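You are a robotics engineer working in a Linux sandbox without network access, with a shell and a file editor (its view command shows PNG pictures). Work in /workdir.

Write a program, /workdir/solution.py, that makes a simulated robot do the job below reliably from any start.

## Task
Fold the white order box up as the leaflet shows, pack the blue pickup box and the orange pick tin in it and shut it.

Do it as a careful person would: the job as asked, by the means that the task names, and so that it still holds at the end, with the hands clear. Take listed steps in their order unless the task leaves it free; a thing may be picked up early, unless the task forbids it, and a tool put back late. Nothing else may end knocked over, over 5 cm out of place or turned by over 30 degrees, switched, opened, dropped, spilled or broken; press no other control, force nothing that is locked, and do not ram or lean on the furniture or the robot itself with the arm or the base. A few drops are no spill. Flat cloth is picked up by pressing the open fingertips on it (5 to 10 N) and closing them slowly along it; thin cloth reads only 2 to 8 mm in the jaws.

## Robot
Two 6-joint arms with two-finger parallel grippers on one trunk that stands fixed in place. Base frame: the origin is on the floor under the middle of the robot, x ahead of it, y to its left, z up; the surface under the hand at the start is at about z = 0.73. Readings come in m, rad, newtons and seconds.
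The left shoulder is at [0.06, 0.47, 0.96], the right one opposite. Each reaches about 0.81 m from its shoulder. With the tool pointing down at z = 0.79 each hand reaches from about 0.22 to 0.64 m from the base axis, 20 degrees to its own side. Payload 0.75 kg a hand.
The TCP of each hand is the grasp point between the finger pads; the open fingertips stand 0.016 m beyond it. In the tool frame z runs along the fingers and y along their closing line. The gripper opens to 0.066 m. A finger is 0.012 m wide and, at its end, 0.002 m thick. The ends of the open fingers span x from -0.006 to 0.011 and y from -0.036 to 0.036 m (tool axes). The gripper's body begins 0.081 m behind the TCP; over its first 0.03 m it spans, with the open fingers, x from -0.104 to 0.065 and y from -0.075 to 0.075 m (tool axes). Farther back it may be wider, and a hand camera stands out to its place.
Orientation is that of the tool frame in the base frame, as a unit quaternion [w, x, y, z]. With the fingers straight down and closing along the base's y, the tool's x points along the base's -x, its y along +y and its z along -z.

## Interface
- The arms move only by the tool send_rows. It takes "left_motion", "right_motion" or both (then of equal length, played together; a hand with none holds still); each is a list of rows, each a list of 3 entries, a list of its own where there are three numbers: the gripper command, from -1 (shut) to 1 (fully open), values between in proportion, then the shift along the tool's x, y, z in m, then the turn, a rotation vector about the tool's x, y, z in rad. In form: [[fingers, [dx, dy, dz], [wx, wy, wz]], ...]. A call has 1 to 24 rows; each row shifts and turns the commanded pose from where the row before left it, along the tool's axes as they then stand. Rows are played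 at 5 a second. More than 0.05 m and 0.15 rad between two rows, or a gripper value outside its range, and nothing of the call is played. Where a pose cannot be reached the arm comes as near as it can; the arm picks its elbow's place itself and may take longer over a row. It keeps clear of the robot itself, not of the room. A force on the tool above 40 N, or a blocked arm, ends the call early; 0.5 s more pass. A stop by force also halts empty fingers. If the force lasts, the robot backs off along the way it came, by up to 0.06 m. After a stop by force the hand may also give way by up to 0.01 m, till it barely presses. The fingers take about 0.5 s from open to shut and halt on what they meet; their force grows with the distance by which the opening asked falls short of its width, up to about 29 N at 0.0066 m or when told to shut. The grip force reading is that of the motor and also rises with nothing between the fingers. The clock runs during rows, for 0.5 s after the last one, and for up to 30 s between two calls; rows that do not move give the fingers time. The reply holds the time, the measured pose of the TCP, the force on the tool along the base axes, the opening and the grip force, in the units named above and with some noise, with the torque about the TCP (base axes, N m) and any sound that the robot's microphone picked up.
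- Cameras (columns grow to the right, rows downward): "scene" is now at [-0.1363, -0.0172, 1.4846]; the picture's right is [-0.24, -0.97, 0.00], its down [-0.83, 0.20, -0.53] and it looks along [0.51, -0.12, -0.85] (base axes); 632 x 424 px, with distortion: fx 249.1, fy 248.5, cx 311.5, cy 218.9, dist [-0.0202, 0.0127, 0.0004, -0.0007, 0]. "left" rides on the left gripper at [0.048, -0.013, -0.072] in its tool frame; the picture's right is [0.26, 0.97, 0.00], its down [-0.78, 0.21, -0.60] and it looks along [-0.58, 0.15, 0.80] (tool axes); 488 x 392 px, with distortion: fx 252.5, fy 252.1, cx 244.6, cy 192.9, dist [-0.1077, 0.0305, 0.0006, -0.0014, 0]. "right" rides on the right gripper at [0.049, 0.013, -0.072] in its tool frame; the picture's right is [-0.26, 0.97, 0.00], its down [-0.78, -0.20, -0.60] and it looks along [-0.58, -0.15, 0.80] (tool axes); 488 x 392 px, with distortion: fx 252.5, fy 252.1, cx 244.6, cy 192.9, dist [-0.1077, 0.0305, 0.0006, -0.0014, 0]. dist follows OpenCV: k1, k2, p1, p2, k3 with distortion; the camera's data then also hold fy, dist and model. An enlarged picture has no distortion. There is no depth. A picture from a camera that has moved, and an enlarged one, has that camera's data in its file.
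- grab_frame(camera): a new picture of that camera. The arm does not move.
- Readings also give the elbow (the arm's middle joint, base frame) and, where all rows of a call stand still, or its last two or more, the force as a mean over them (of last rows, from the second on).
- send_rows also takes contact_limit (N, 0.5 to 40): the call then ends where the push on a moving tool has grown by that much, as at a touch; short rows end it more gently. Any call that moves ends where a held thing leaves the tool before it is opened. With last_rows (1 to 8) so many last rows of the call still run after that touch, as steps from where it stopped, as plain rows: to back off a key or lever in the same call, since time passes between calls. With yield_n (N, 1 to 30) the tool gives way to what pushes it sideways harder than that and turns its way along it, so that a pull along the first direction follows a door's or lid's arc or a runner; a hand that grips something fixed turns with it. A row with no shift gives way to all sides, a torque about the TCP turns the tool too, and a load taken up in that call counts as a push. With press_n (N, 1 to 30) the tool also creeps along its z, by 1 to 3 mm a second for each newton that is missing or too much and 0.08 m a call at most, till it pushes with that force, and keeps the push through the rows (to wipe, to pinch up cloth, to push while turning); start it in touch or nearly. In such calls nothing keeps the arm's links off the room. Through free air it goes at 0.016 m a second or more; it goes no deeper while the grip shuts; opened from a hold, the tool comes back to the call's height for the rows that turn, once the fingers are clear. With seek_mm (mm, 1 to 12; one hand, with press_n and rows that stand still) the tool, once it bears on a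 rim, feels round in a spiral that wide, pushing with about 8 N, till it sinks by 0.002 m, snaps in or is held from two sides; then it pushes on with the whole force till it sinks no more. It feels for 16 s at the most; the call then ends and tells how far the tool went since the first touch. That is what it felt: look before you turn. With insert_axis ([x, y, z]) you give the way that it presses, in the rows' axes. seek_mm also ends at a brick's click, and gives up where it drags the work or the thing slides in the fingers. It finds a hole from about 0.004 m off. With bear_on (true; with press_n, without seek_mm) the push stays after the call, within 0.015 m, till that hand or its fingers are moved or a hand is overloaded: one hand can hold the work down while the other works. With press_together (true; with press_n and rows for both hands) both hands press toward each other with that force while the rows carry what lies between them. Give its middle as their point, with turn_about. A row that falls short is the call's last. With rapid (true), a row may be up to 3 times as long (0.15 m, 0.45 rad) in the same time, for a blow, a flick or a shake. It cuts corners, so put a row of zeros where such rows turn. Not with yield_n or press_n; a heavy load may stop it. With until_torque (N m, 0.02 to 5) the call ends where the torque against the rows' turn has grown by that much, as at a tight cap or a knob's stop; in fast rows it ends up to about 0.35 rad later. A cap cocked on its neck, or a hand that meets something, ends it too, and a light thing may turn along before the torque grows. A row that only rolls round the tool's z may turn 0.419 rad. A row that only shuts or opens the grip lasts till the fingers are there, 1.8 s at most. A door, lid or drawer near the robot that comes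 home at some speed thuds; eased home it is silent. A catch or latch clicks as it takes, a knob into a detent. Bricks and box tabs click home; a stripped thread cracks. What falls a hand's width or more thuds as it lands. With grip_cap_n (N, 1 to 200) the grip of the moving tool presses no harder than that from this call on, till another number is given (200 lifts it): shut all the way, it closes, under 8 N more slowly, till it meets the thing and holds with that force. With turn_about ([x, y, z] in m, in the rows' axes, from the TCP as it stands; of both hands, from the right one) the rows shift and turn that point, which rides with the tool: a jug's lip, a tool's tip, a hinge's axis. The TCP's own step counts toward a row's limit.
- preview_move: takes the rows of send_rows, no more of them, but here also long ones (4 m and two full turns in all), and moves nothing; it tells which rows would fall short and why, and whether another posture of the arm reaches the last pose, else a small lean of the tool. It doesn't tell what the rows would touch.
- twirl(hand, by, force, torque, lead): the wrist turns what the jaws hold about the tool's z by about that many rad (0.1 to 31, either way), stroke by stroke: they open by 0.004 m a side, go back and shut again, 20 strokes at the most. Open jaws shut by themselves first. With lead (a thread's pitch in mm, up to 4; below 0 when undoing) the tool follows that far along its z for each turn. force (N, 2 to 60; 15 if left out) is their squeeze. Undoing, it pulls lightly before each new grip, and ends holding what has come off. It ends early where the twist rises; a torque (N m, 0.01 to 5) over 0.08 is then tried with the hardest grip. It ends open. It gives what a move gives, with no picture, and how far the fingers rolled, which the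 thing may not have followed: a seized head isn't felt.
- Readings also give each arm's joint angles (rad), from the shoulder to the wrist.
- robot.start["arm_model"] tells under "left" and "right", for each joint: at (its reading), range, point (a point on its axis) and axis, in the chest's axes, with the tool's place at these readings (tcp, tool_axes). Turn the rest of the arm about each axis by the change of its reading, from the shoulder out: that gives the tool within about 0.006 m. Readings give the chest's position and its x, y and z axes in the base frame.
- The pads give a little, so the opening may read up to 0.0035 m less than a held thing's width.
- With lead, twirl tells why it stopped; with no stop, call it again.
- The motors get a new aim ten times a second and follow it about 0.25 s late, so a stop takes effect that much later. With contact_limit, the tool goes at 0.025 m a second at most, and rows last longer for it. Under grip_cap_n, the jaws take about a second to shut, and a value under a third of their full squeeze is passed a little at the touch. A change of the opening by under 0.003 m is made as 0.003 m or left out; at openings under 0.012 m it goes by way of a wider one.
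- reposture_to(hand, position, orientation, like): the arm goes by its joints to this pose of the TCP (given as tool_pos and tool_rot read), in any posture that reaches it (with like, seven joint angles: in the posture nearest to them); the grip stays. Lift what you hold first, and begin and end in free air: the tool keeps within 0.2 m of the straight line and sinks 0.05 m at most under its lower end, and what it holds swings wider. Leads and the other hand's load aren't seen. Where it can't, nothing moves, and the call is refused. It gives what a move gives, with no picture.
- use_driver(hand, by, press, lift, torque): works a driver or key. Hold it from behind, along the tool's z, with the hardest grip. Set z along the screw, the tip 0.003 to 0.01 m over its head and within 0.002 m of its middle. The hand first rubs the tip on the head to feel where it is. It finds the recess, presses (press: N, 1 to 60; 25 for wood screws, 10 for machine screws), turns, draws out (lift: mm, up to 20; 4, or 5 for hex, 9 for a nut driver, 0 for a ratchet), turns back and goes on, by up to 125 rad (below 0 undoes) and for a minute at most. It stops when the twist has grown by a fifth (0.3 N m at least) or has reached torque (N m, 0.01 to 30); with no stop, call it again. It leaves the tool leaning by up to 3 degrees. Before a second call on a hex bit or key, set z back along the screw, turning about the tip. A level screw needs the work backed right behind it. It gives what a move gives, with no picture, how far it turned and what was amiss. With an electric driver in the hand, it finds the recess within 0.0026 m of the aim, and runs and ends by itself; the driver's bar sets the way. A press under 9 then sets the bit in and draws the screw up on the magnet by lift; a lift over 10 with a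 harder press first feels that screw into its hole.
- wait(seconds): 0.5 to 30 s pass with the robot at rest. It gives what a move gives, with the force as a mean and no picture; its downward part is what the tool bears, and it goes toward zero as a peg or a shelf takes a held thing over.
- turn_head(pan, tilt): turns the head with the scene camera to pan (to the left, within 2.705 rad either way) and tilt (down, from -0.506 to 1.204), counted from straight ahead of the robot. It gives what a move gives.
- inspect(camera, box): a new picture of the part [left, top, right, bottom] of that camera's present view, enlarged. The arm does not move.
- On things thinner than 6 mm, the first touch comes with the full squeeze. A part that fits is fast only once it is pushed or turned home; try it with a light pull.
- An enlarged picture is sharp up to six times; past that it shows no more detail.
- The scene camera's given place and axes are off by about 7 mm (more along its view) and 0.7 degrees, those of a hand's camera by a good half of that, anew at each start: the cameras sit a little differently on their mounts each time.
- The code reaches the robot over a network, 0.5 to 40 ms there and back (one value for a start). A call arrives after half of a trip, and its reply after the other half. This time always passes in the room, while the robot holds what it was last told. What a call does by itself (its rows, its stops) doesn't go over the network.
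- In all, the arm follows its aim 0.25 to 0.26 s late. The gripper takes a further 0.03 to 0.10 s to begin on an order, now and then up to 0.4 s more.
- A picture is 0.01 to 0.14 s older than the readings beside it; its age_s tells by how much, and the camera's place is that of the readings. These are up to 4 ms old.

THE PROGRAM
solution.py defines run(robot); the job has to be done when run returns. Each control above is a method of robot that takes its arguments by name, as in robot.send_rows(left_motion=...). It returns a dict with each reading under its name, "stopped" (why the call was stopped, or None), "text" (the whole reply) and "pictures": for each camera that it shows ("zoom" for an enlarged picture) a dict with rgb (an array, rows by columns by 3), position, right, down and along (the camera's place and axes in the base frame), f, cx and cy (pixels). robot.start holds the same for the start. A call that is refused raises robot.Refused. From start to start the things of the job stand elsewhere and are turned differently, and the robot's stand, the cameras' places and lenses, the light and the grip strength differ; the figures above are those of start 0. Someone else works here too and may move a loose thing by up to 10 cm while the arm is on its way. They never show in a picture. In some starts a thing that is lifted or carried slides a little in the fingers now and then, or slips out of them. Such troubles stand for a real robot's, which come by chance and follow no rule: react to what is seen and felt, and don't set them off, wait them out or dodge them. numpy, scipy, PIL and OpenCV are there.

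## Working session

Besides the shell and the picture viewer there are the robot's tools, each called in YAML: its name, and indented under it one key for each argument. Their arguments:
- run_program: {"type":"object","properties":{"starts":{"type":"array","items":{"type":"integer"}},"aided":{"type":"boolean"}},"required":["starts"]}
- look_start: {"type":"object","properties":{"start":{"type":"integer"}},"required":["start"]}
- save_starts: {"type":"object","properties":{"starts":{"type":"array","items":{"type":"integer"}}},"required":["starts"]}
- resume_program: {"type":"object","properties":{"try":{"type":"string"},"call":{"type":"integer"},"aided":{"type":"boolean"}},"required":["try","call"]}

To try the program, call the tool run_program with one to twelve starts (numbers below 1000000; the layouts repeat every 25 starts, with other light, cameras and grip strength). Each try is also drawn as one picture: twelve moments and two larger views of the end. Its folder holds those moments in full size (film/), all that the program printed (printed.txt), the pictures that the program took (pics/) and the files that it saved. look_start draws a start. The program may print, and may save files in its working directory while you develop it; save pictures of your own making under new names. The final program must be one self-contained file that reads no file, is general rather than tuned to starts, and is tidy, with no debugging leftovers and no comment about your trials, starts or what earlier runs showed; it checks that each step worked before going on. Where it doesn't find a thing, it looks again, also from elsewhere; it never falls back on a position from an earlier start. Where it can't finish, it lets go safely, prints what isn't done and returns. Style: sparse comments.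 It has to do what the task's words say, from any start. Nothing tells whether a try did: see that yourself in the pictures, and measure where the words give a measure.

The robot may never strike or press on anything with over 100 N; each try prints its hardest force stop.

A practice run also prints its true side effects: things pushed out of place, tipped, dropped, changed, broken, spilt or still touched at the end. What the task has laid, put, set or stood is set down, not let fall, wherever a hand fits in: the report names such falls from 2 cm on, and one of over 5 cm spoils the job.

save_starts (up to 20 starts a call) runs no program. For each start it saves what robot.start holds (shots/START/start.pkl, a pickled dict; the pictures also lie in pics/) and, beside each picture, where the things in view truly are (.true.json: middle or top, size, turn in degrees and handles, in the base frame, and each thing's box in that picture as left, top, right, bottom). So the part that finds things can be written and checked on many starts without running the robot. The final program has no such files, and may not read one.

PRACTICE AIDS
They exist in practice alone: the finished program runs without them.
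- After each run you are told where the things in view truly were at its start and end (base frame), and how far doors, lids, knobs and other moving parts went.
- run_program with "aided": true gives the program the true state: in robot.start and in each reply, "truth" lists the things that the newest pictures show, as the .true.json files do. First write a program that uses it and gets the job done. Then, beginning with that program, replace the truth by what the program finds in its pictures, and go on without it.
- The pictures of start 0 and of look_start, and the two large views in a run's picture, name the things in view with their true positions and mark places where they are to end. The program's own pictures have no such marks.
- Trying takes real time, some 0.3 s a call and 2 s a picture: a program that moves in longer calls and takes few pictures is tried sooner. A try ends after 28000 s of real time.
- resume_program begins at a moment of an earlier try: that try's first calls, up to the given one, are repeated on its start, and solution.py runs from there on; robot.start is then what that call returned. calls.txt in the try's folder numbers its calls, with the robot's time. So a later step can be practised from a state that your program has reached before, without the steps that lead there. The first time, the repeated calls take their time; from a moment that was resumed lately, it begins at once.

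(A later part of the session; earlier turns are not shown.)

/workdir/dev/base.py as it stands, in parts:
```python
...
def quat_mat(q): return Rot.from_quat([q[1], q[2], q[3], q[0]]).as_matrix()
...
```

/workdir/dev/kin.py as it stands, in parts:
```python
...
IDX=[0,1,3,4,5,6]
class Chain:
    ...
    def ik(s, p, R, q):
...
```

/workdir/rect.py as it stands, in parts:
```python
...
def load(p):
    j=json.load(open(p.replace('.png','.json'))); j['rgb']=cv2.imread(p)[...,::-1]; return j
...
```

View /workdir/v/all.png

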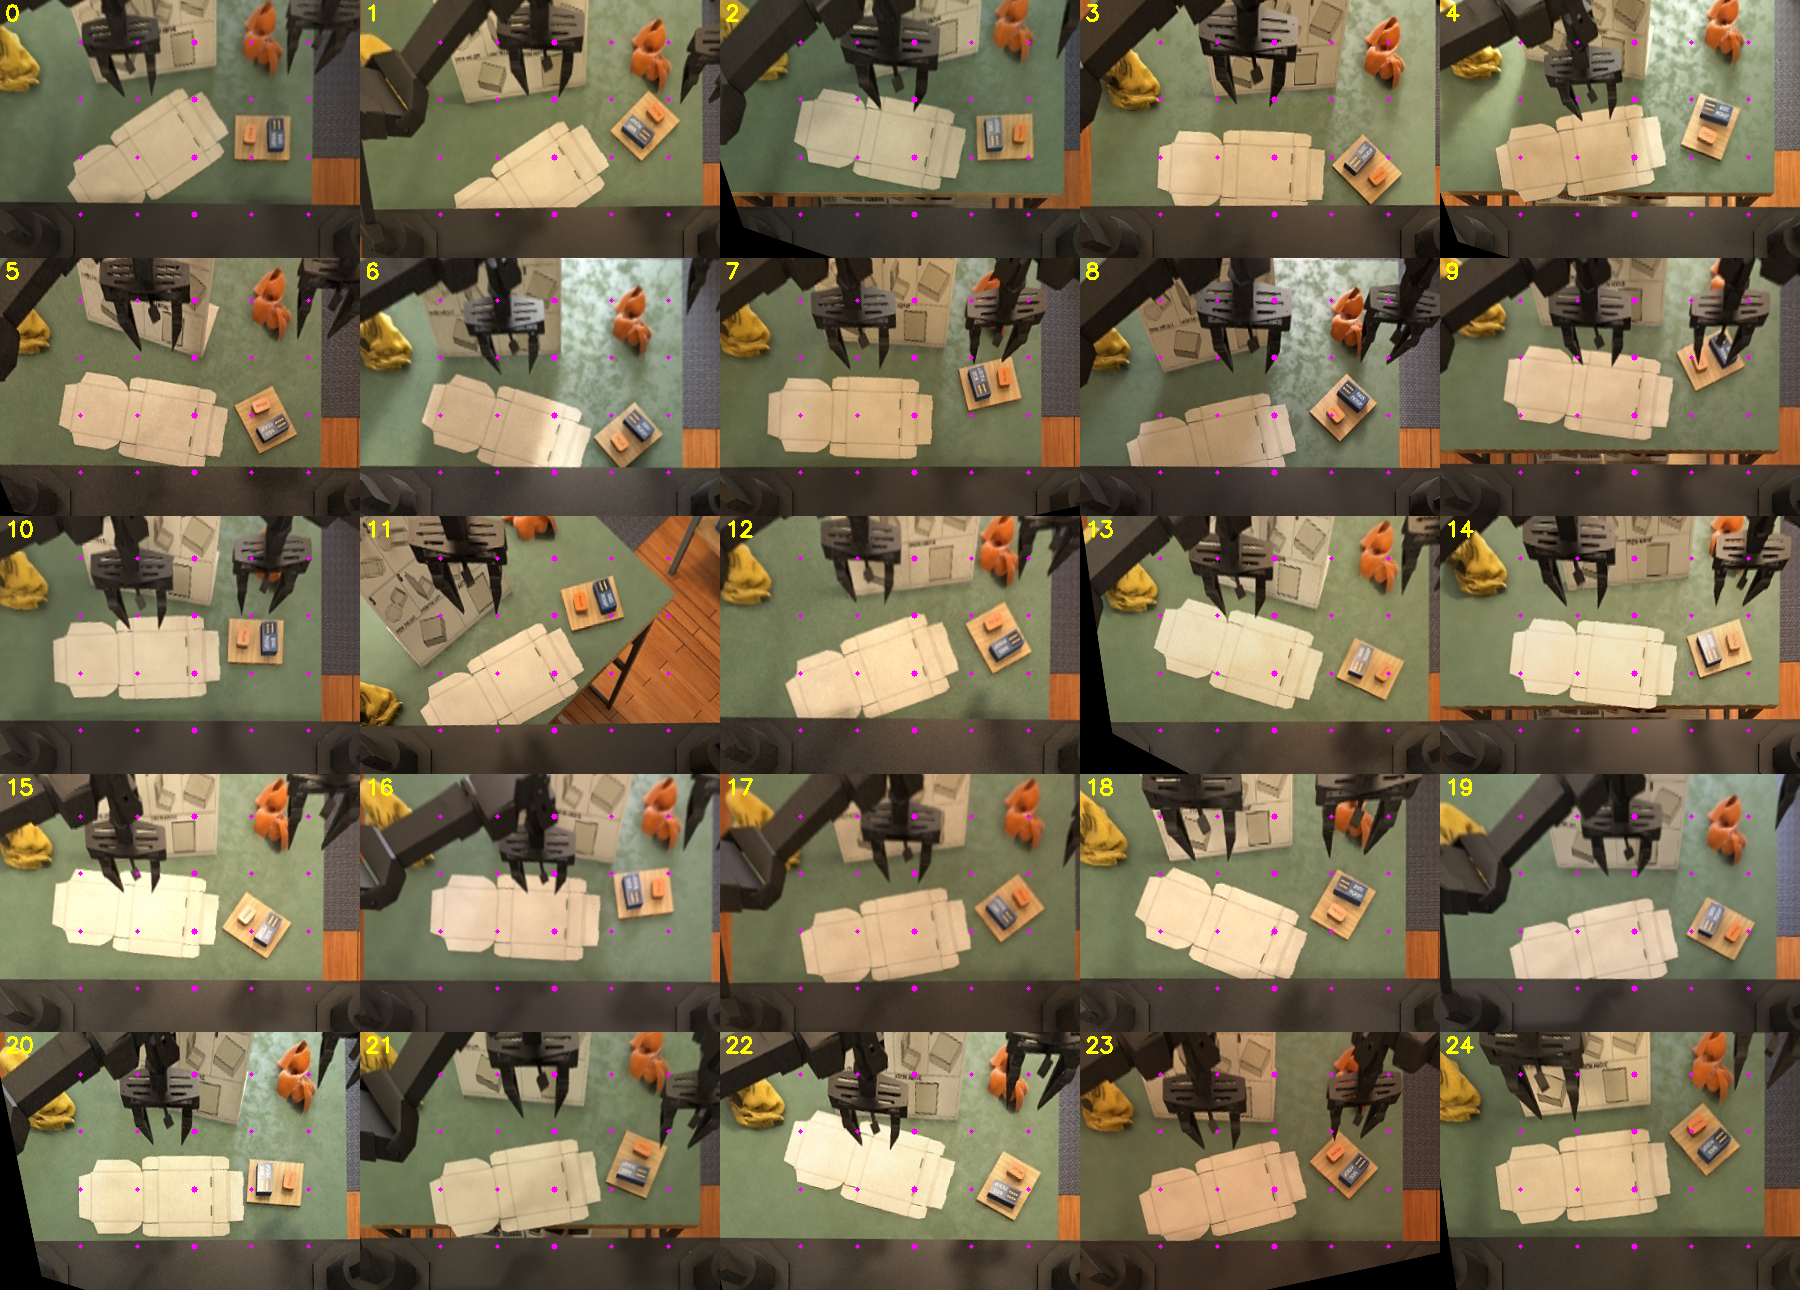

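```bash
cd /workdir
cat > dev/a3.py <<'E'
import pickle,sys; sys.path.insert(0,'dev')
from kin import *
log,shots,start=pickle.load(open('runs/006_start10/log.pkl','rb'))
h='right'
c=Chain(start,h); last=None
for r,cmd in log[:36]:
    q=np.array(r[h+'_joint angles'])[IDX]
    qm,_=c.ik(np.array(r[h+'_tool_pos']),quat_mat(r[h+'_tool_rot']),q)
    qc,e=c.ik(*cmd[h],q)
    print(((qc-(last if last is not None else qc))*1000).round(0),((qc-qm)*1000).round(1),qc[1:3].round(2), r[h+'_wrist_force']); last=qc
E
python3 dev/a3.py
```

```text
[0. 0. 0. 0. 0. 0.] [  5.1  12.8 -12.7  -5.2  -4.1   8.9] [0.41 1.73] [-9.0, -4.4, -0.1]
[-51.  18.  39.  25.  -8. -90.] [-6.1 12.8 -2.3 -9.7  4.7  1.3] [0.43 1.76] [0.4, 1.5, 3.7]
[ 21. -12.  15. -12.  -3.   4.] [  3.4   1.3  -0.5 -12.9   2.5   6.8] [0.42 1.78] [1.6, -0.4, 0.0]
[ -16.   54. -120.  -74.  115.   36.] [ -6.9   5.5 -10.1 -14.    0.2   9.4] [0.47 1.66] [-10.3, -2.3, 1.3]
[ -2.  -9.  15.  -6. -11.  -4.] [ -5.6  -2.4   3.1 -17.9  -3.4   6.9] [0.46 1.68] [5.3, 2.2, -0.1]
[ -2.   2. -14.  -3.  11.   1.] [ -5.7  -2.3  -6.  -12.6  -1.6   6. ] [0.46 1.66] [-7.5, -1.5, -2.1]
[ 154.  166. -378.  -80.  232.  228.] [ 7.1  0.7 -0.2 -9.3 -3.2  5.4] [0.63 1.28] [-12.4, -5.5, 0.1]
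[ 31. -53.  45.  47. -26.  42.] [  5.3 -25.6  18.8  -1.2 -11.7   5.8] [0.58 1.33] [13.7, 5.5, -2.5]
[  2.  24.  18.   2. -89. -65.] [  7.6  -0.4  17.4  -4.2 -12.   -2.4] [0.6  1.35] [2.0, 0.8, 3.5]
[ -5.  51. -73.  -6.  42.  30.] [ 2.6 -0.1  4.8 -2.4 -7.9  4.5] [0.65 1.27] [-8.2, -3.5, 0.9]
[ 2. -3.  4.  7. -5. -4.] [ 4.1 -0.9  4.6  0.1 -2.   0.1] [0.65 1.28] [-1.0, -1.1, 1.2]
[ 20.   5.  19. -13. -47.  -0.] [ 6.8  2.4 14.3 -4.7 -5.6 -1.5] [0.65 1.3 ] [2.8, 0.9, 3.2]
[ -39. -288.  526.  156. -289. -362.] [ -2.6 -16.9  11.7  -5.8  -7.7   1.7] [0.37 1.82] [9.2, 5.4, -3.1]
[ 4.  0. -6.  3. 13.  1.] [  1.9 -13.4   2.5  -7.4   6.6   5.2] [0.37 1.82] [9.5, 4.9, -3.0]
[ 44. -14.  11.   8. -48.  18.] [  5.5 -12.5   4.3  -8.3  -3.2  15.7] [0.35 1.83] [10.0, 5.3, -2.7]
[-11.   3.  21.  15. -32. -42.] [-6.  -9.   5.9 -4.2 -1.6  0. ] [0.36 1.85] [7.1, 4.6, -1.8]
[ 18.  12.  15.   9. -10.  11.] [ 7.5  2.8  4.8 -4.  -1.2  5.7] [0.37 1.86] [4.0, 1.4, 2.0]
[-11.  34.   3.  31. -38. -80.] [-4.9 10.   4.5 -6.6 -1.6 -1.6] [0.4  1.87] [2.0, 0.8, 4.0]
[  88.  414. -969. -662.  956.  109.] [  7.4   0.7  -1.9 -13.    2.   -2.3] [0.82 0.9 ] [-14.5, -10.2, -0.6]
[ -8. -35.  28.  12.  -3.  -6.] [ -1.5 -32.3  27.   -7.3  -8.   -6.4] [0.78 0.93] [16.5, 10.6, -0.6]
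[   7.  -88.  162.  -10. -114.   30.] [  5.1 -24.7  17.5  -9.7  -2.8   6.1] [0.69 1.09] [15.0, 8.7, -0.4]
[ -5.  -0. -11.   3.   6. -11.] [  0.8 -22.2   1.3  -6.5  -0.7  -2.3] [0.69 1.08] [0.0, 0.6, -4.6]
[  10.  -50.  147.    2. -101.   28.] [  5.7 -24.2  18.4  -5.3  -8.4  10. ] [0.64 1.22] [14.0, 7.9, -1.8]
[ 13. -29.  44.  14. -24.  -9.] [  8.4 -20.1  13.1  -6.5  -3.4   0.9] [0.61 1.27] [12.2, 7.8, -2.2]
[ 201. -192.  357. -283. -611.  312.] [  3.2 -20.9  17.8 -10.  -15.2   9.5] [0.42 1.63] [9.9, 8.5, -3.4]
[-13. -10.  31.  -3. -54.   4.] [ -5.5 -15.2  12.   -8.2  -8.7   7.7] [0.41 1.66] [7.8, 8.9, -1.3]
[ 6. -5.  2.  3.  5. 11.] [ -0.2 -14.6   9.5  -3.3  -3.8   9. ] [0.41 1.66] [7.2, 7.7, -1.9]
[ -9.   1.   1.  10.  -2. -10.] [ -7.7 -11.7   4.6   1.1  -2.8  -4.3] [0.41 1.66] [8.4, 8.8, -3.0]
[-1. -4. -3. -4. 12. -1.] [ -3.6 -10.9   0.   -4.5   6.7  -2.5] [0.4  1.66] [8.0, 7.7, -3.4]
[ -5. -10.  24.  -2. -26.  -3.] [ -5.6 -13.8   9.9  -2.1  -8.5  -3.1] [0.39 1.68] [4.9, 5.5, -3.6]
[-340. -150.  193.  585. -242. -603.] [ -0.9 -15.4   7.5  -6.3  -4.2   0.2] [0.24 1.87] [9.4, 4.4, -1.7]
[  6.   0.   8.   7. -16.  -2.] [  4.8 -14.1   8.3 -10.3  -6.6   0.5] [0.24 1.88] [9.2, 3.3, -1.4]
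[ -5.  45. -40.  15. -28. -56.] [  0.4   7.7 -13.3 -11.6  -6.    0.9] [0.29 1.84] [-8.8, -2.7, 1.2]
[ 1. -1. -3.  2.  8.  1.] [  1.3   4.4  -9.4 -10.5   0.9   2.2] [0.29 1.84] [-8.2, -4.0, -0.1]
[  1.  -4. -20. -17.  19.  31.] [  2.    0.9 -16.7 -18.8   7.2  20.1] [0.28 1.82] [-6.0, -3.2, -2.4]
[-7. 11. -9. 12.  3. -5.] [ -3.7   8.2 -14.5 -15.4   4.3  12.9] [0.3  1.81] [-9.0, -2.4, 0.2]
```

```bash
cd /workdir; cat > dev/base.py <<'E'
import numpy as np, cv2, json, pickle
from scipy.spatial.transform import Rotation as Rot
np.set_printoptions(precision=4, suppress=True, linewidth=200)
Z = np.array([0, 0, 1.0])
TABLE = 0.73
def unit(v):
    v = np.asarray(v, float); return v / np.linalg.norm(v)
def quat_mat(q): return Rot.from_quat([q[1], q[2], q[3], q[0]]).as_matrix()
def rotv(v): return Rot.from_rotvec(np.asarray(v, float)).as_matrix()
def logr(R): return Rot.from_matrix(R).as_rotvec()
def frame(z, x):
    z = unit(z); x = unit(np.asarray(x, float) - np.dot(x, z) * z)
    return np.column_stack([x, np.cross(z, x), z])
DOWN = frame([0, 0, -1], [-1, 0, 0])
IDX = [0, 1, 3, 4, 5, 6]
BAND = np.array([0.0055, 0.013, 0.011, 0.004, 0.005, 0.005])
TIP = 0.016
class Arm:
    def __init__(s, start, h):
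        m = start['arm_model'][h]; s.h = h
        s.at = np.array(m['at'])[IDX]; s.lim = np.array(m['range'])[IDX]
        s.pt = np.array(m['point'])[IDX]; s.ax = np.array([unit(m['axis'][i]) for i in IDX])
        s.tcp = np.array(m['tcp']); s.R0 = Rot.from_matrix(np.array(m['tool_axes']).T).as_matrix()
        s.org = np.array(start['chest position']); s.C = np.array(start['chest axes']).T
        s.read(start); s.cmd = (s.tip - TIP * s.R[:, 2], s.R); s.aim = (s.tip, s.R); s.qa = s.q.copy(); s.qc = s.q.copy()
        s.slack = np.zeros(6); s.trim = np.array([0, -0.005, 0.002, -0.005, 0, 0.]) ; s.g = 1.0
    def read(s, r):
        s.R = quat_mat(r[s.h + '_tool_rot']); s.tip = np.array(r[s.h + '_tool_pos']) + TIP * s.R[:, 2]
        s.q = s.ik(s.tip, s.R, np.array(r[s.h + '_joint angles'])[IDX])[0]; s.F = np.array(r[s.h + '_wrist_force']); s.open = r[s.h + '_opening']
    def fk(s, q):
        R, t = s.C, s.org; pts = []; axs = []
        for i in range(6):
            pts.append(R @ s.pt[i] + t); axs.append(R @ s.ax[i])
            R = R @ rotv(s.ax[i] * (q[i] - s.at[i])); t = pts[-1] - R @ s.pt[i]
        p = R @ (s.tcp + TIP * s.R0[:, 2]) + t; axs = np.array(axs); pts = np.array(pts)
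        return p, R @ s.R0, np.vstack([np.cross(axs, p - pts).T, axs.T]), pts
    def ik(s, p, R, q):
        q = np.array(q, float)
        for _ in range(40):
            a, A, J, _ = s.fk(q); e = np.r_[p - a, logr(R @ A.T)]
            if np.abs(e).max() < 2e-5: break
            d = np.linalg.solve(J.T @ J + 1e-5 * np.eye(6), J.T @ e)
            q = np.clip(q + d * min(1, 0.4 / np.abs(d).max()), s.lim[:, 0], s.lim[:, 1])
        return q, np.linalg.norm(e[:3]) + 0.2 * np.linalg.norm(e[3:])
    def row(s, p, R, g):
        q, err = s.ik(p, R, s.qa)
        if err > 0.002: print('UNREACH', s.h, p, round(err, 4))
        s.slack = np.clip(s.slack + (q - s.qa) / 0.002, -1, 1); s.qa = q; s.aim = (p, R)
        s.qc = q + BAND * s.slack + s.trim
        c, C = s.fk(s.qc)[:2]; c = c - TIP * C[:, 2]; a, A = s.cmd; s.cmd = (c, C); s.g = g
        return [float(g), (A.T @ (c - a)).tolist(), logr(A.T @ C).tolist()]
    def learn(s):
        on = np.abs(s.slack) > 0.99
        s.trim = s.trim + np.where(on, 0.8, 0.3) * np.clip(s.qa - s.q, -0.012, 0.012)
class Bot:
    def __init__(s, robot, start=None):
        s.robot = robot; s.r = robot.start; s.T = {}
        s.L, s.R = s.arms = [Arm(robot.start, h) for h in ('left', 'right')]
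        s.scene = robot.start['pictures'].get('scene'); s.take(s.r)
    def take(s, r):
        for t in r.get('truth', []): s.T[t['name'].replace('white order box ', '')] = t
    def path(s, a, way, step, turn):
        p, R = a.aim; out = []
        for w in way:
            q = np.asarray(w[0], float); Q = w[1] if len(w) > 1 and w[1] is not None else R
            g = w[2] if len(w) > 2 else (out[-1][2] if out else a.g)
            v = logr(R.T @ Q)
            n = max(1, int(np.ceil(max(np.linalg.norm(q - p) / step, np.linalg.norm(v) / turn) - 1e-6)))
            out += [(p + (q - p) * (i + 1) / n, R @ rotv(v * (i + 1) / n), g) for i in range(n)]
            p, R = q, Q
        return out
    def go(s, left=None, right=None, step=0.025, turn=0.1, free=False, **kw):
        P = {a: s.path(a, w, step, turn) for a, w in zip(s.arms, (left, right)) if w}
        n = max(len(v) for v in P.values())
        for a in P: P[a] += [P[a][-1]] * (n - len(P[a]))
        for i in range(0, n, 24):
            s.r = s.robot.send_rows(**{a.h + '_motion': [a.row(*w) for w in P[a][i:i + 24]] for a in P}, **kw)
            for a in s.arms: a.read(s.r)
            s.take(s.r)
            if s.r['stopped']: print('STOP', s.r['stopped']); break
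            extra = [l for l in s.r['text'].split('\n') if not l.startswith(('left', 'right', 'time', 'chest', 'head', 'truth'))]
            if extra: print('TEXT', extra)
        if free:
            for a in P: a.learn()
        return s.r
    def mv(s, a, *way, **kw): return s.go(**{a.h: list(way)}, **kw)
    def show(s, a, tag='', parts=()):
        print(tag, a.h[0], (a.tip * 1000).round(1), 'err', ((a.tip - a.aim[0]) * 1000).round(1), 'F', a.F.round(0), *[f"{p}={s.T[p]['now']}" for p in parts if p in s.T], s.T.get('inside', {}).get('top'))
    def box(s):
        c = np.array(s.T['inside']['top']); c[2] = TABLE
        l = np.array(s.T['back wall']['pivot']) - np.array(s.T['front wall']['pivot'])
        return c, rotv(Z * np.arctan2(-l[0], l[1]))
    def zoom(s, P, half):
        pic = s.scene
        c = project(pic, P); w = half * pic['f'] / np.dot(np.asarray(P) - pic['position'], pic['along'])
        r = s.robot.inspect(camera='scene', box=[int(c[0] - w), int(c[1] - w * 0.67), int(c[0] + w), int(c[1] + w * 0.67)])
        s.take(r); return r['pictures']['zoom']
    def grab(s, cam):
        r = s.robot.grab_frame(camera=cam); s.take(r)
        if cam == 'scene': s.scene = r['pictures'][cam]
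        return r['pictures'][cam]
def project(pic, P):
    d = np.asarray(P, float) - np.array(pic['position'])
    z = d @ np.array(pic['along']); x = d @ np.array(pic['right']) / z; y = d @ np.array(pic['down']) / z
    if 'dist' in pic:
        k1, k2, p1, p2, k3 = pic['dist']; r2 = x * x + y * y; g = 1 + k1 * r2 + k2 * r2 * r2 + k3 * r2 ** 3
        x, y = x * g + 2 * p1 * x * y + p2 * (r2 + 2 * x * x), y * g + p1 * (r2 + 2 * y * y) + 2 * p2 * x * y
    return np.stack([pic['f'] * x + pic['cx'], pic.get('fy', pic['f']) * y + pic['cy']], -1)
E
cat > dev/e3.py <<'E'
def run(robot):
    b = Bot(robot); L, R = b.arms
    c, B = b.box(); W = lambda u, v, z: c + B @ np.array([u, v, z]) / 1000
    RR = B @ frame([0, 0.7, -1], [0, 1, 0]); RL = B @ frame([0.6, -0.3, -1], [0, -1, 0])
    b.go(left=[(W(-160, 40, 150), RL, -1), (W(-160, 40, 30),)], right=[(W(20, -60, 150), RR, -1), (W(20, -60, 30),)], free=True)
    b.show(L); b.show(R)
    b.go(left=[(W(-160, 40, 12),)], right=[(W(20, -60, 15),)], free=True, step=0.01); b.show(L); b.show(R)
    b.go(left=[(W(-160, 40, -4),)], right=[(W(20, -60, -8),)], step=0.006); b.show(L); b.show(R)
    b.zoom(W(-60, 0, 30), 0.2)
    for u in (-150, -143, -136):
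        b.mv(L, (W(u, 40, -2),), step=0.004); b.show(L, u, ['left side'])
    for ph in (5, 10, 20, 30, 45, 60, 75, 90, 105, 120, 135):
        r = 44 - min(ph, 30) / 5; a = np.radians(ph)
        b.mv(L, (W(-91.5 - r * np.cos(a), 40, 1.5 + r * np.sin(a)),), step=0.004); b.show(L, ph, ['left side'])
        if ph in (20, 60, 120): b.zoom(W(-60, 0, 30), 0.2)
    for ph in (120, 100, 80, 60, 40):
        r = 40; a = np.radians(ph)
        b.mv(L, (W(-91.5 - r * np.cos(a), 40, 1.5 + r * np.sin(a)),), step=0.006); b.show(L, ph, ['left side'])
    b.mv(L, (W(-160, 40, 100),)); b.show(L, 'off', ['left side'])
    for i in range(3):
        b.take(robot.wait(seconds=5)); b.show(L, 'wait', ['left side'])
    b.zoom(W(-60, 0, 30), 0.2); b.show(L, 'wait', ['left side'])
E
cat dev/base.py dev/e3.py > solution.py; cat > mont.py <<'E'
import sys,glob,cv2,numpy as np
d=sorted(glob.glob('runs/*'))[-1] if sys.argv[1]=='last' else glob.glob('runs/%s*'%sys.argv[1])[0]
pat=sys.argv[2] if len(sys.argv)>2 else 'zoom'
f=sorted(x for x in glob.glob(d+'/pics/*.png') if any(p in x.split('/')[-1] for p in pat.split(',')) and '000_' not in x)
if len(sys.argv)>3: f=eval('f['+sys.argv[3]+']')
W=int(sys.argv[4]) if len(sys.argv)>4 else 520
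ims=[]
for x in f:
    im=cv2.imread(x); im=cv2.resize(im,(W,int(W*0.7)),interpolation=cv2.INTER_AREA); im=(255*(im/255.)**0.8).astype(np.uint8)
    cv2.putText(im,x.split('/')[-1][:-4],(4,16),0,0.5,(0,255,255),1); ims.append(im)
n=min(len(ims),1600//W if len(ims)!=4 else 2)
while len(ims)%n: ims.append(ims[0]*0)
cv2.imwrite('v/m.png',np.vstack([np.hstack(ims[i:i+n]) for i in range(0,len(ims),n)])); print(d,len(f))
E
```

```text
(no output)
```

run_program:
  starts: [14]
  aided: true

```text
start 14: the program crashed; ended at 0 s after 1 calls; force stops 0; side effects: none; picture: runs/007_start14/film.png
truly, at the start (base frame, m): white order box middle [0.416, 0.069, 0.731], turned -7.0 degrees; blue pickup box middle [0.453, -0.248, 0.749], turned 21.0 degrees; white order box inside top [0.416, 0.071, 0.733], turned -7.0 degrees; orange pick tin middle [0.48, -0.33, 0.747], turned 13.0 degrees; order board middle [0.466, -0.288, 0.734], turned 18.0 degrees; white order box inner wall middle [0.396, -0.108, 0.731], turned to 0.0 degrees (shut 90.0, open 0.0); white order box wall top middle [0.399, -0.08, 0.731], turned to -0.0 degrees (shut 90.0, open 0.0); white order box front wall middle [0.402, -0.052, 0.731], turned to -0.0 degrees (shut 90.0, open 0.0); white order box right front ear middle [0.518, -0.066, 0.731], turned to -0.0 degrees (shut 90.0, open 0.0); white order box left side middle [0.3, 0.082, 0.731], turned to 0.0 degrees (shut 90.0, open 0.0); white order box left back ear middle [0.314, 0.203, 0.731], turned to 0.0 degrees (shut 90.0, open 0.0); white order box left front ear middle [0.286, -0.04, 0.731], turned to -0.0 degrees (shut 90.0, open 0.0); white order box back wall middle [0.43, 0.19, 0.731], turned to -0.0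 degrees (shut 90.0, open 0.0); white order box right side middle [0.532, 0.056, 0.731], turned to 0.0 degrees (shut 90.0, open 0.0); white order box left lid wing middle [0.338, 0.321, 0.731], turned to 0.0 degrees (shut 90.0, open 0.0); white order box right back ear middle [0.546, 0.176, 0.731], turned to 0.0 degrees (shut 90.0, open 0.0)
truly, at the end (base frame, m): white order box middle [0.416, 0.069, 0.731], turned -7.0 degrees; blue pickup box middle [0.453, -0.248, 0.749], turned 21.0 degrees; white order box inside top [0.416, 0.071, 0.733], turned -7.0 degrees; orange pick tin middle [0.48, -0.33, 0.747], turned 13.0 degrees; order board middle [0.466, -0.288, 0.734], turned 18.0 degrees; white order box inner wall middle [0.396, -0.108, 0.731], turned to 0.0 degrees (shut 90.0, open 0.0); white order box wall top middle [0.399, -0.08, 0.731], turned to -0.0 degrees (shut 90.0, open 0.0); white order box front wall middle [0.402, -0.052, 0.731], turned to -0.0 degrees (shut 90.0, open 0.0); white order box right front ear middle [0.518, -0.066, 0.731], turned to -0.0 degrees (shut 90.0, open 0.0); white order box left side middle [0.3, 0.082, 0.731], turned to 0.0 degrees (shut 90.0, open 0.0); white order box left back ear middle [0.314, 0.203, 0.731], turned to 0.0 degrees (shut 90.0, open 0.0); white order box left front ear middle [0.286, -0.04, 0.731], turned to -0.0 degrees (shut 90.0, open 0.0); white order box back wall middle [0.43, 0.19, 0.731], turned to -0.0 degrees (shut 90.0, open 0.0); white order box right side middle [0.532, 0.056, 0.731], turned to 0.0 degrees (shut 90.0, open 0.0); white order box left lid wing middle [0.338, 0.321, 0.731], turned to 0.0 degrees (shut 90.0, open 0.0); white order box right back ear middle [0.546, 0.176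, 0.731], turned to 0.0 degrees (shut 90.0, open 0.0)
truly, parts that move: white order box inner wall turns from 90 (shut) to 0 (open) degrees: 0 at the start, 0 to 0 on the way, 0 at the end; white order box wall top turns from 90 (shut) to 0 (open) degrees: -0 at the start, -0 to -0 on the way, -0 at the end; white order box front wall turns from 90 (shut) to 0 (open) degrees: -0 at the start, -0 to -0 on the way, -0 at the end; white order box right front ear turns from 90 (shut) to 0 (open) degrees: -0 at the start, -0 to -0 on the way, -0 at the end; white order box left side turns from 90 (shut) to 0 (open) degrees: 0 at the start, 0 to 0 on the way, 0 at the end; white order box left back ear turns from 90 (shut) to 0 (open) degrees: 0 at the start, 0 to 0 on the way, 0 at the end; white order box left front ear turns from 90 (shut) to 0 (open) degrees: -0 at the start, -0 to -0 on the way, -0 at the end; white order box back wall turns from 90 (shut) to 0 (open) degrees: -0 at the start, -0 to -0 on the way, -0 at the end
UNREACH left [0.2616 0.129  0.88  ] 0.0402
UNREACH left [0.2616 0.129  0.856 ] 0.071
UNREACH left [0.2616 0.129  0.832 ] 0.1094
UNREACH left [0.2616 0.129  0.808 ] 0.1549
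UNREACH left [0.2616 0.129  0.784 ] 0.2043
UNREACH left [0.2616 0.129  0.76  ] 0.2519
UNREACH left [0.2616 0.129  0.76  ] 0.2519
UNREACH left [0.2616 0.129  0.76  ] 0.2519
Traceback (most recent call last):
  File "solution.py", line 113, in run
    b.go(left=[(W(-160, 40, 150), RL, -1), (W(-160, 40, 30),)], right=[(W(20, -60, 150), RR, -1), (W(20, -60, 30),)], free=True)
    ~~~~^^^^^^^^^^^^^^^^^^^^^^^^^^^^^^^^^^^^^^^^^^^^^^^^^^^^^^^^^^^^^^^^^^^^^^^^^^^^^^^^^^^^^^^^^^^^^^^^^^^^^^^^^^^^^^^^^^^^^^^^
  File "solution.py", line 77, in go
    s.r = s.robot.send_rows(**{a.h + '_motion': [a.row(*w) for w in P[a][i:i + 24]] for a in P}, **kw)
          ~~~~~~~~~~~~~~~~~^^^^^^^^^^^^^^^^^^^^^^^^^^^^^^^^^^^^^^^^^^^^^^^^^^^^^^^^^^^^^^^^^^^^^^^^^^^
Refused: row 17 steps farther than a row can; nothing moved
```

```bash
cd /workdir; python3 mont.py last; head -22 $(ls -d runs/* | tail -1)/printed.txt
```

```text
UNREACH left [0.2616 0.129  0.88  ] 0.0402
UNREACH left [0.2616 0.129  0.856 ] 0.071
UNREACH left [0.2616 0.129  0.832 ] 0.1094
UNREACH left [0.2616 0.129  0.808 ] 0.1549
UNREACH left [0.2616 0.129  0.784 ] 0.2043
UNREACH left [0.2616 0.129  0.76  ] 0.2519
UNREACH left [0.2616 0.129  0.76  ] 0.2519
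UNREACH left [0.2616 0.129  0.76  ] 0.2519
Traceback (most recent call last):
  File "solution.py", line 113, in run
    b.go(left=[(W(-160, 40, 150), RL, -1), (W(-160, 40, 30),)], right=[(W(20, -60, 150), RR, -1), (W(20, -60, 30),)], free=True)
    ~~~~^^^^^^^^^^^^^^^^^^^^^^^^^^^^^^^^^^^^^^^^^^^^^^^^^^^^^^^^^^^^^^^^^^^^^^^^^^^^^^^^^^^^^^^^^^^^^^^^^^^^^^^^^^^^^^^^^^^^^^^^
  File "solution.py", line 77, in go
    s.r = s.robot.send_rows(**{a.h + '_motion': [a.row(*w) for w in P[a][i:i + 24]] for a in P}, **kw)
          ~~~~~~~~~~~~~~~~~^^^^^^^^^^^^^^^^^^^^^^^^^^^^^^^^^^^^^^^^^^^^^^^^^^^^^^^^^^^^^^^^^^^^^^^^^^^
  File "/workdir/mont.py", line 12, in <module>
    while len(ims)%n: ims.append(ims[0]*0)
          ~~~~~~~~^~
ZeroDivisionError: integer modulo by zero
```

View /workdir/v/m.png

```text
The path /workdir/v/m.png does not exist. Please provide a valid path.
```

```bash
cd /workdir; cat > mock.py <<'E'
import sys,pickle,json,runpy,copy,numpy as np
sys.path.insert(0,'dev'); import base
class Mock:
    class Refused(Exception): pass
    def __init__(s,n):
        s.start=pickle.load(open(f'shots/{n}/start.pkl','rb')); T={}
        for c in ['scene','left','right']:
            for x in json.load(open(f'shots/{n}/pics/000_{c}.true.json'))['things']: T[x['name']]=x
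        s.start['truth']=list(T.values()); s.r=copy.deepcopy(s.start); s.A={h:base.Arm(s.start,h) for h in('left','right')}; s.n=0
    def send_rows(s,**kw):
        s.n+=1
        for h,a in s.A.items():
            p,R=a.cmd
            for g,d,w in kw.get(h+'_motion',[]):
                if np.linalg.norm(d)>0.05 or np.linalg.norm(w)>0.15: print('TOOFAR',h,s.n,d,w)
                p=p+R@d; R=R@base.rotv(w); a.q=a.ik(p+0.016*R[:,2],R,a.q)[0]
            a.cmd=(p,R); s.r[h+'_tool_pos']=list(p); s.r[h+'_tool_rot']=list(np.roll(base.Rot.from_matrix(R).as_quat(),1)); s.r[h+'_joint angles']=list(np.insert(a.q,2,0))
        return copy.copy(s.r)
    def __getattr__(s,k):
        def f(**kw):
            r=copy.copy(s.r); r['pictures']=dict(r['pictures'],zoom=r['pictures']['scene']); return r
        return f
runpy.run_path('solution.py')['run'](Mock(int(sys.argv[1])))
E
sed -i 's/RR = B @ frame(\[0, 0.7, -1\], \[0, 1, 0\]); RL = B @ frame(\[0.6, -0.3, -1\], \[0, -1, 0\])/RR = B @ frame([0, 0.7, -1], [0, -1, 0]); RL = B @ frame([0.6, -0.3, -1], [0, 1, 0])/' dev/e3.py; cat dev/base.py dev/e3.py > solution.py; python3 mock.py 14 | grep -E "UNR|TOO|Err" | head
```

```text
(no output)
```

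run_program:
  starts: [14]
  aided: true

```text
start 14: the program ran to its end; ended at 45 s after 31 calls; force stops 0; side effects: none; picture: runs/008_start14/film.png
truly, at the start (base frame, m): white order box middle [0.416, 0.069, 0.731], turned -7.0 degrees; blue pickup box middle [0.453, -0.248, 0.749], turned 21.0 degrees; white order box inside top [0.416, 0.071, 0.733], turned -7.0 degrees; orange pick tin middle [0.48, -0.33, 0.747], turned 13.0 degrees; order board middle [0.466, -0.288, 0.734], turned 18.0 degrees; white order box inner wall middle [0.396, -0.108, 0.731], turned to 0.0 degrees (shut 90.0, open 0.0); white order box wall top middle [0.399, -0.08, 0.731], turned to -0.0 degrees (shut 90.0, open 0.0); white order box front wall middle [0.402, -0.052, 0.731], turned to -0.0 degrees (shut 90.0, open 0.0); white order box right front ear middle [0.518, -0.066, 0.731], turned to -0.0 degrees (shut 90.0, open 0.0); white order box left side middle [0.3, 0.082, 0.731], turned to 0.0 degrees (shut 90.0, open 0.0); white order box left back ear middle [0.314, 0.203, 0.731], turned to 0.0 degrees (shut 90.0, open 0.0); white order box left front ear middle [0.286, -0.04, 0.731], turned to -0.0 degrees (shut 90.0, open 0.0); white order box back wall middle [0.43, 0.19, 0.731], turned to -0.0 degrees (shut 90.0, open 0.0); white order box right side middle [0.532, 0.056, 0.731], turned to 0.0 degrees (shut 90.0, open 0.0); white order box left lid wing middle [0.338, 0.321, 0.731], turned to 0.0 degrees (shut 90.0, open 0.0); white order box right back ear middle [0.546, 0.176, 0.731], turned to 0.0 degrees (shut 90.0, open 0.0)
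truly, at the end (base frame, m): white order box middle [0.416, 0.069, 0.731], turned -7.0 degrees; blue pickup box middle [0.453, -0.248, 0.749], turned 21.0 degrees; white order box inside top [0.416, 0.071, 0.733], turned -7.0 degrees; orange pick tin middle [0.48, -0.33, 0.747], turned 13.0 degrees; white order box front wall middle [0.402, -0.052, 0.731], turned to -0.0 degrees (shut 90.0, open 0.0); white order box wall top middle [0.399, -0.08, 0.731], turned to -0.0 degrees (shut 90.0, open 0.0); white order box right front ear middle [0.518, -0.066, 0.731], turned to -0.0 degrees (shut 90.0, open 0.0); white order box inner wall middle [0.396, -0.108, 0.731], turned to 0.0 degrees (shut 90.0, open 0.0); white order box right side middle [0.532, 0.056, 0.731], turned to 0.0 degrees (shut 90.0, open 0.0); white order box left front ear middle [0.286, -0.04, 0.731], turned to -0.0 degrees (shut 90.0, open 0.0); white order box left side middle [0.3, 0.082, 0.731], turned to 0.0 degrees (shut 90.0, open 0.0); white order box back wall middle [0.43, 0.19, 0.731], turned to -0.0 degrees (shut 90.0, open 0.0); white order box left back ear middle [0.314, 0.203, 0.731], turned to 0.0 degrees (shut 90.0, open 0.0); white order box right back ear middle [0.546, 0.176, 0.731], turned to 0.0 degrees (shut 90.0, open 0.0); white order box left lid wing middle [0.338, 0.321, 0.731], turned to 0.0 degrees (shut 90.0, open 0.0); order board middle [0.466, -0.288, 0.734], turned 18.0 degrees
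truly, parts that move: white order box inner wall turns from 90 (shut) to 0 (open) degrees: 0 at the start, 0 to 0 on the way, 0 at the end; white order box wall top turns from 90 (shut) to 0 (open) degrees: -0 at the start, -0 to -0 on the way, -0 at the end; white order box front wall turns from 90 (shut) to 0 (open) degrees: -0 at the start, -0 to -0 on the way, -0 at the end; white order box right front ear turns from 90 (shut) to 0 (open) degrees: -0 at the start, -0 to -0 on the way, -0 at the end; white order box left side turns from 90 (shut) to 0 (open) degrees: 0 at the start, 0 to 0 on the way, 0 at the end; white order box left back ear turns from 90 (shut) to 0 (open) degrees: 0 at the start, 0 to 0 on the way, 0 at the end; white order box left front ear turns from 90 (shut) to 0 (open) degrees: -0 at the start, -0 to -0 on the way, -0 at the end; white order box back wall turns from 90 (shut) to 0 (open) degrees: -0 at the start, -0 to -0 on the way, -0 at the end
.2 76.8] F [ 1. -1.  5.] [0.416, 0.071, 0.733]
 r [428.9   9.9 742.3] err [-0.1  0.8 20.3] F [-8. -7.  4.] [0.416, 0.071, 0.733]
-150 l [268.  133.2 801. ] err [-3.6  5.4 73. ] F [-3.  4.  0.] left side=0.0 [0.416, 0.071, 0.733]
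-143 l [274.  132.9 799.4] err [-4.5  5.9 71.4] F [-4.  7.  3.] left side=0.0 [0.416, 0.071, 0.733]
-136 l [281.1 133.2 799.2] err [-4.4  7.  71.2] F [-5.  7.  3.] left side=0.0 [0.416, 0.071, 0.733]
5 l [282.2 132.4 807. ] err [-4.9  6.4 71.8] F [-2.  1. -6.] left side=0.0 [0.416, 0.071, 0.733]
10 l [285.  129.6 811.9] err [-3.6  3.7 73.1] F [-2.  0. -5.] left side=0.0 [0.416, 0.071, 0.733]
20 l [289.  128.6 818.7] err [-3.3  3.2 73.5] F [-1.  1. -5.] left side=0.0 [0.416, 0.071, 0.733]
30 l [294.2 128.2 823.5] err [-2.8  3.3 73. ] F [-2.  1. -6.] left side=0.0 [0.416, 0.071, 0.733]
45 l [299.8 127.2 830.7] err [-3.2  3.  72.3] F [-0.  1. -6.] left side=0.0 [0.416, 0.071, 0.733]
60 l [308.1 127.3 837. ] err [-2.7  3.9 72.6] F [-1.  1. -6.] left side=0.0 [0.416, 0.071, 0.733]
75 l [317.5 126.3 841.9] err [-2.4  4.  73.7] F [-1.  1. -6.] left side=0.0 [0.416, 0.071, 0.733]
90 l [325.6 127.8 838.3] err [-4.   6.6 68.8] F [-5.  6.  2.] left side=0.0 [0.416, 0.071, 0.733]
105 l [334.7 127.2 837. ] err [-4.7  7.2 68.8] F [-5.  6.  2.] left side=0.0 [0.416, 0.071, 0.733]
120 l [344.  126.  832.9] err [-4.5  7.  68.5] F [-6.  6.  2.] left side=0.0 [0.416, 0.071, 0.733]
135 l [351.1 125.1 826.8] err [-5.2  7.  68.4] F [-6.  7.  2.] left side=0.0 [0.416, 0.071, 0.733]
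120 l [346.1 126.2 837.1] err [-3.4  7.3 70.9] F [ 7. -8. -5.] left side=0.0 [0.416, 0.071, 0.733]
100 l [334.1 127.8 842.8] err [-2.5  7.4 71.9] F [ 7. -7. -5.] left side=0.0 [0.416, 0.071, 0.733]
80 l [320.3 128.9 843.7] err [-2.4  6.9 72.8] F [ 6. -7. -4.] left side=0.0 [0.416, 0.071, 0.733]
60 l [306.1 132.  836.4] err [-3.7  8.6 70.2] F [ 4. -7. -4.] left side=0.0 [0.416, 0.071, 0.733]
40 l [295.8 134.8 828.9] err [-3.4 10.1 71.7] F [ 1. -2.  4.] left side=0.0 [0.416, 0.071, 0.733]
off l [259.2 142.1 898.9] err [-2.4 13.1 68.9] F [ 0.  2. -6.] left side=0.0 [0.416, 0.071, 0.733]
wait l [259.2 142.1 898.9] err [-2.4 13.1 68.9] F [ 0.  2. -6.] left side=0.0 [0.416, 0.071, 0.733]
wait l [259.2 142.1 898.9] err [-2.4 13.1 68.9] F [ 0.  2. -6.] left side=0.0 [0.416, 0.071, 0.733]
wait l [259.2 142.1 898.9] err [-2.4 13.1 68.9] F [ 0.  2. -6.] left side=0.0 [0.416, 0.071, 0.733]
wait l [259.2 142.1 898.9] err [-2.4 13.1 68.9] F [ 0.  2. -6.] left side=0.0 [0.416, 0.071, 0.733]
```

```bash
cd /workdir; python3 mont.py last; head -16 $(ls -d runs/* | tail -1)/printed.txt
```

```text
runs/008_start14 5
 l [260.7 127.7 810.3] err [-0.8 -1.3 50.3] F [ 1. -2.  4.] [0.416, 0.071, 0.733]
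 r [426.6   8.2 756.7] err [-2.4 -1.  -3.3] F [-8. -8.  5.] [0.416, 0.071, 0.733]
 l [260.9 127.6 803. ] err [-0.7 -1.4 61. ] F [-0. -2.  4.] [0.416, 0.071, 0.733]
 r [430.5  10.  753.4] err [1.5 0.9 8.4] F [-8. -8.  5.] [0.416, 0.071, 0.733]
 l [260.9 127.7 802.8] err [-0.7 -1.2 76.8] F [ 1. -1.  5.] [0.416, 0.071, 0.733]
 r [428.9   9.9 742.3] err [-0.1  0.8 20.3] F [-8. -7.  4.] [0.416, 0.071, 0.733]
-150 l [268.  133.2 801. ] err [-3.6  5.4 73. ] F [-3.  4.  0.] left side=0.0 [0.416, 0.071, 0.733]
-143 l [274.  132.9 799.4] err [-4.5  5.9 71.4] F [-4.  7.  3.] left side=0.0 [0.416, 0.071, 0.733]
-136 l [281.1 133.2 799.2] err [-4.4  7.  71.2] F [-5.  7.  3.] left side=0.0 [0.416, 0.071, 0.733]
5 l [282.2 132.4 807. ] err [-4.9  6.4 71.8] F [-2.  1. -6.] left side=0.0 [0.416, 0.071, 0.733]
10 l [285.  129.6 811.9] err [-3.6  3.7 73.1] F [-2.  0. -5.] left side=0.0 [0.416, 0.071, 0.733]
20 l [289.  128.6 818.7] err [-3.3  3.2 73.5] F [-1.  1. -5.] left side=0.0 [0.416, 0.071, 0.733]
30 l [294.2 128.2 823.5] err [-2.8  3.3 73. ] F [-2.  1. -6.] left side=0.0 [0.416, 0.071, 0.733]
45 l [299.8 127.2 830.7] err [-3.2  3.  72.3] F [-0.  1. -6.] left side=0.0 [0.416, 0.071, 0.733]
60 l [308.1 127.3 837. ] err [-2.7  3.9 72.6] F [-1.  1. -6.] left side=0.0 [0.416, 0.071, 0.733]
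75 l [317.5 126.3 841.9] err [-2.4  4.  73.7] F [-1.  1. -6.] left side=0.0 [0.416, 0.071, 0.733]
```

View /workdir/v/m.png

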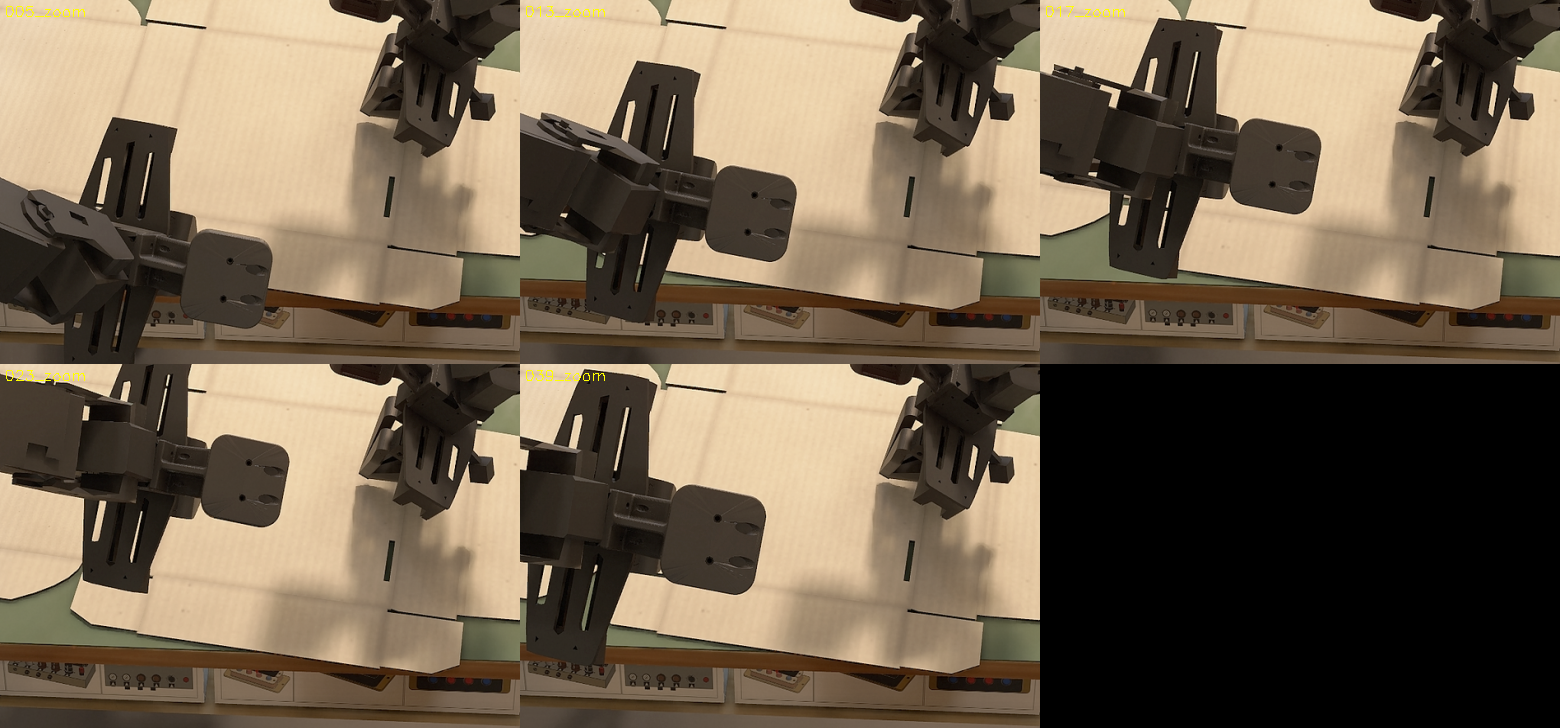

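```bash
cd /workdir; cat > dev/e4.py <<'E'
def prev(b, a, p, R):
    c = np.asarray(p) - TIP * R[:, 2]; q, Q = a.cmd
    up = c + Z * 0.15
    rows = [[-1, (Q.T @ (up - q)).tolist(), logr(Q.T @ R).tolist()]] + [[-1, (R.T @ (-Z * 0.01)).tolist(), [0, 0, 0]]] * 15
    r = b.robot.preview_move(**{a.h + '_motion': rows})
    return r
def run(robot):
    b = Bot(robot); L, R = b.arms
    b.mv(R, ([0.35, -0.35, 0.95],))
    r = prev(b, L, [0.26, 0.13, 0.73], frame([0.6, -0.3, -1], [0, 1, 0])); print({k: v for k, v in r.items() if k != 'truth'})
    for x, zd, xd in ((0.26, [0, 0, -1], [0, 1, 0]), (0.28, [0, 0, -1], [0, 1, 0]), (0.30, [0, 0, -1], [0, 1, 0]), (0.24, [0, 0, -1], [-1, 0, 0]), (0.26, [0, 0, -1], [-1, 0, 0]), (0.28, [0, 0, -1], [-1, 0, 0]),(0.26, [0, -1, -1], [-1, 0, 0]),(0.26, [0.3, -1, -1], [0, 1, 0]),(0.26, [0.3, -1, -0.6], [0, 1, 0]),(0.28, [0.4, -0, -1], [-1, 0, 0])):
        print(x, zd, xd, prev(b, L, [x, 0.1, 0.73], frame(zd, xd))['text'][:330])
    RL = frame([0.6, -0.3, -1], [0, 1, 0])
    r = b.mv(L, ([0.26, 0.13, 0.88], RL, -1), ([0.26, 0.13, 0.78],)); print([l for l in r['text'].split('\n') if not l.startswith(('right', 'chest', 'head', 'truth'))], r['stopped'])
E
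cat dev/base.py dev/e4.py > solution.py
```

```text
(no output)
```

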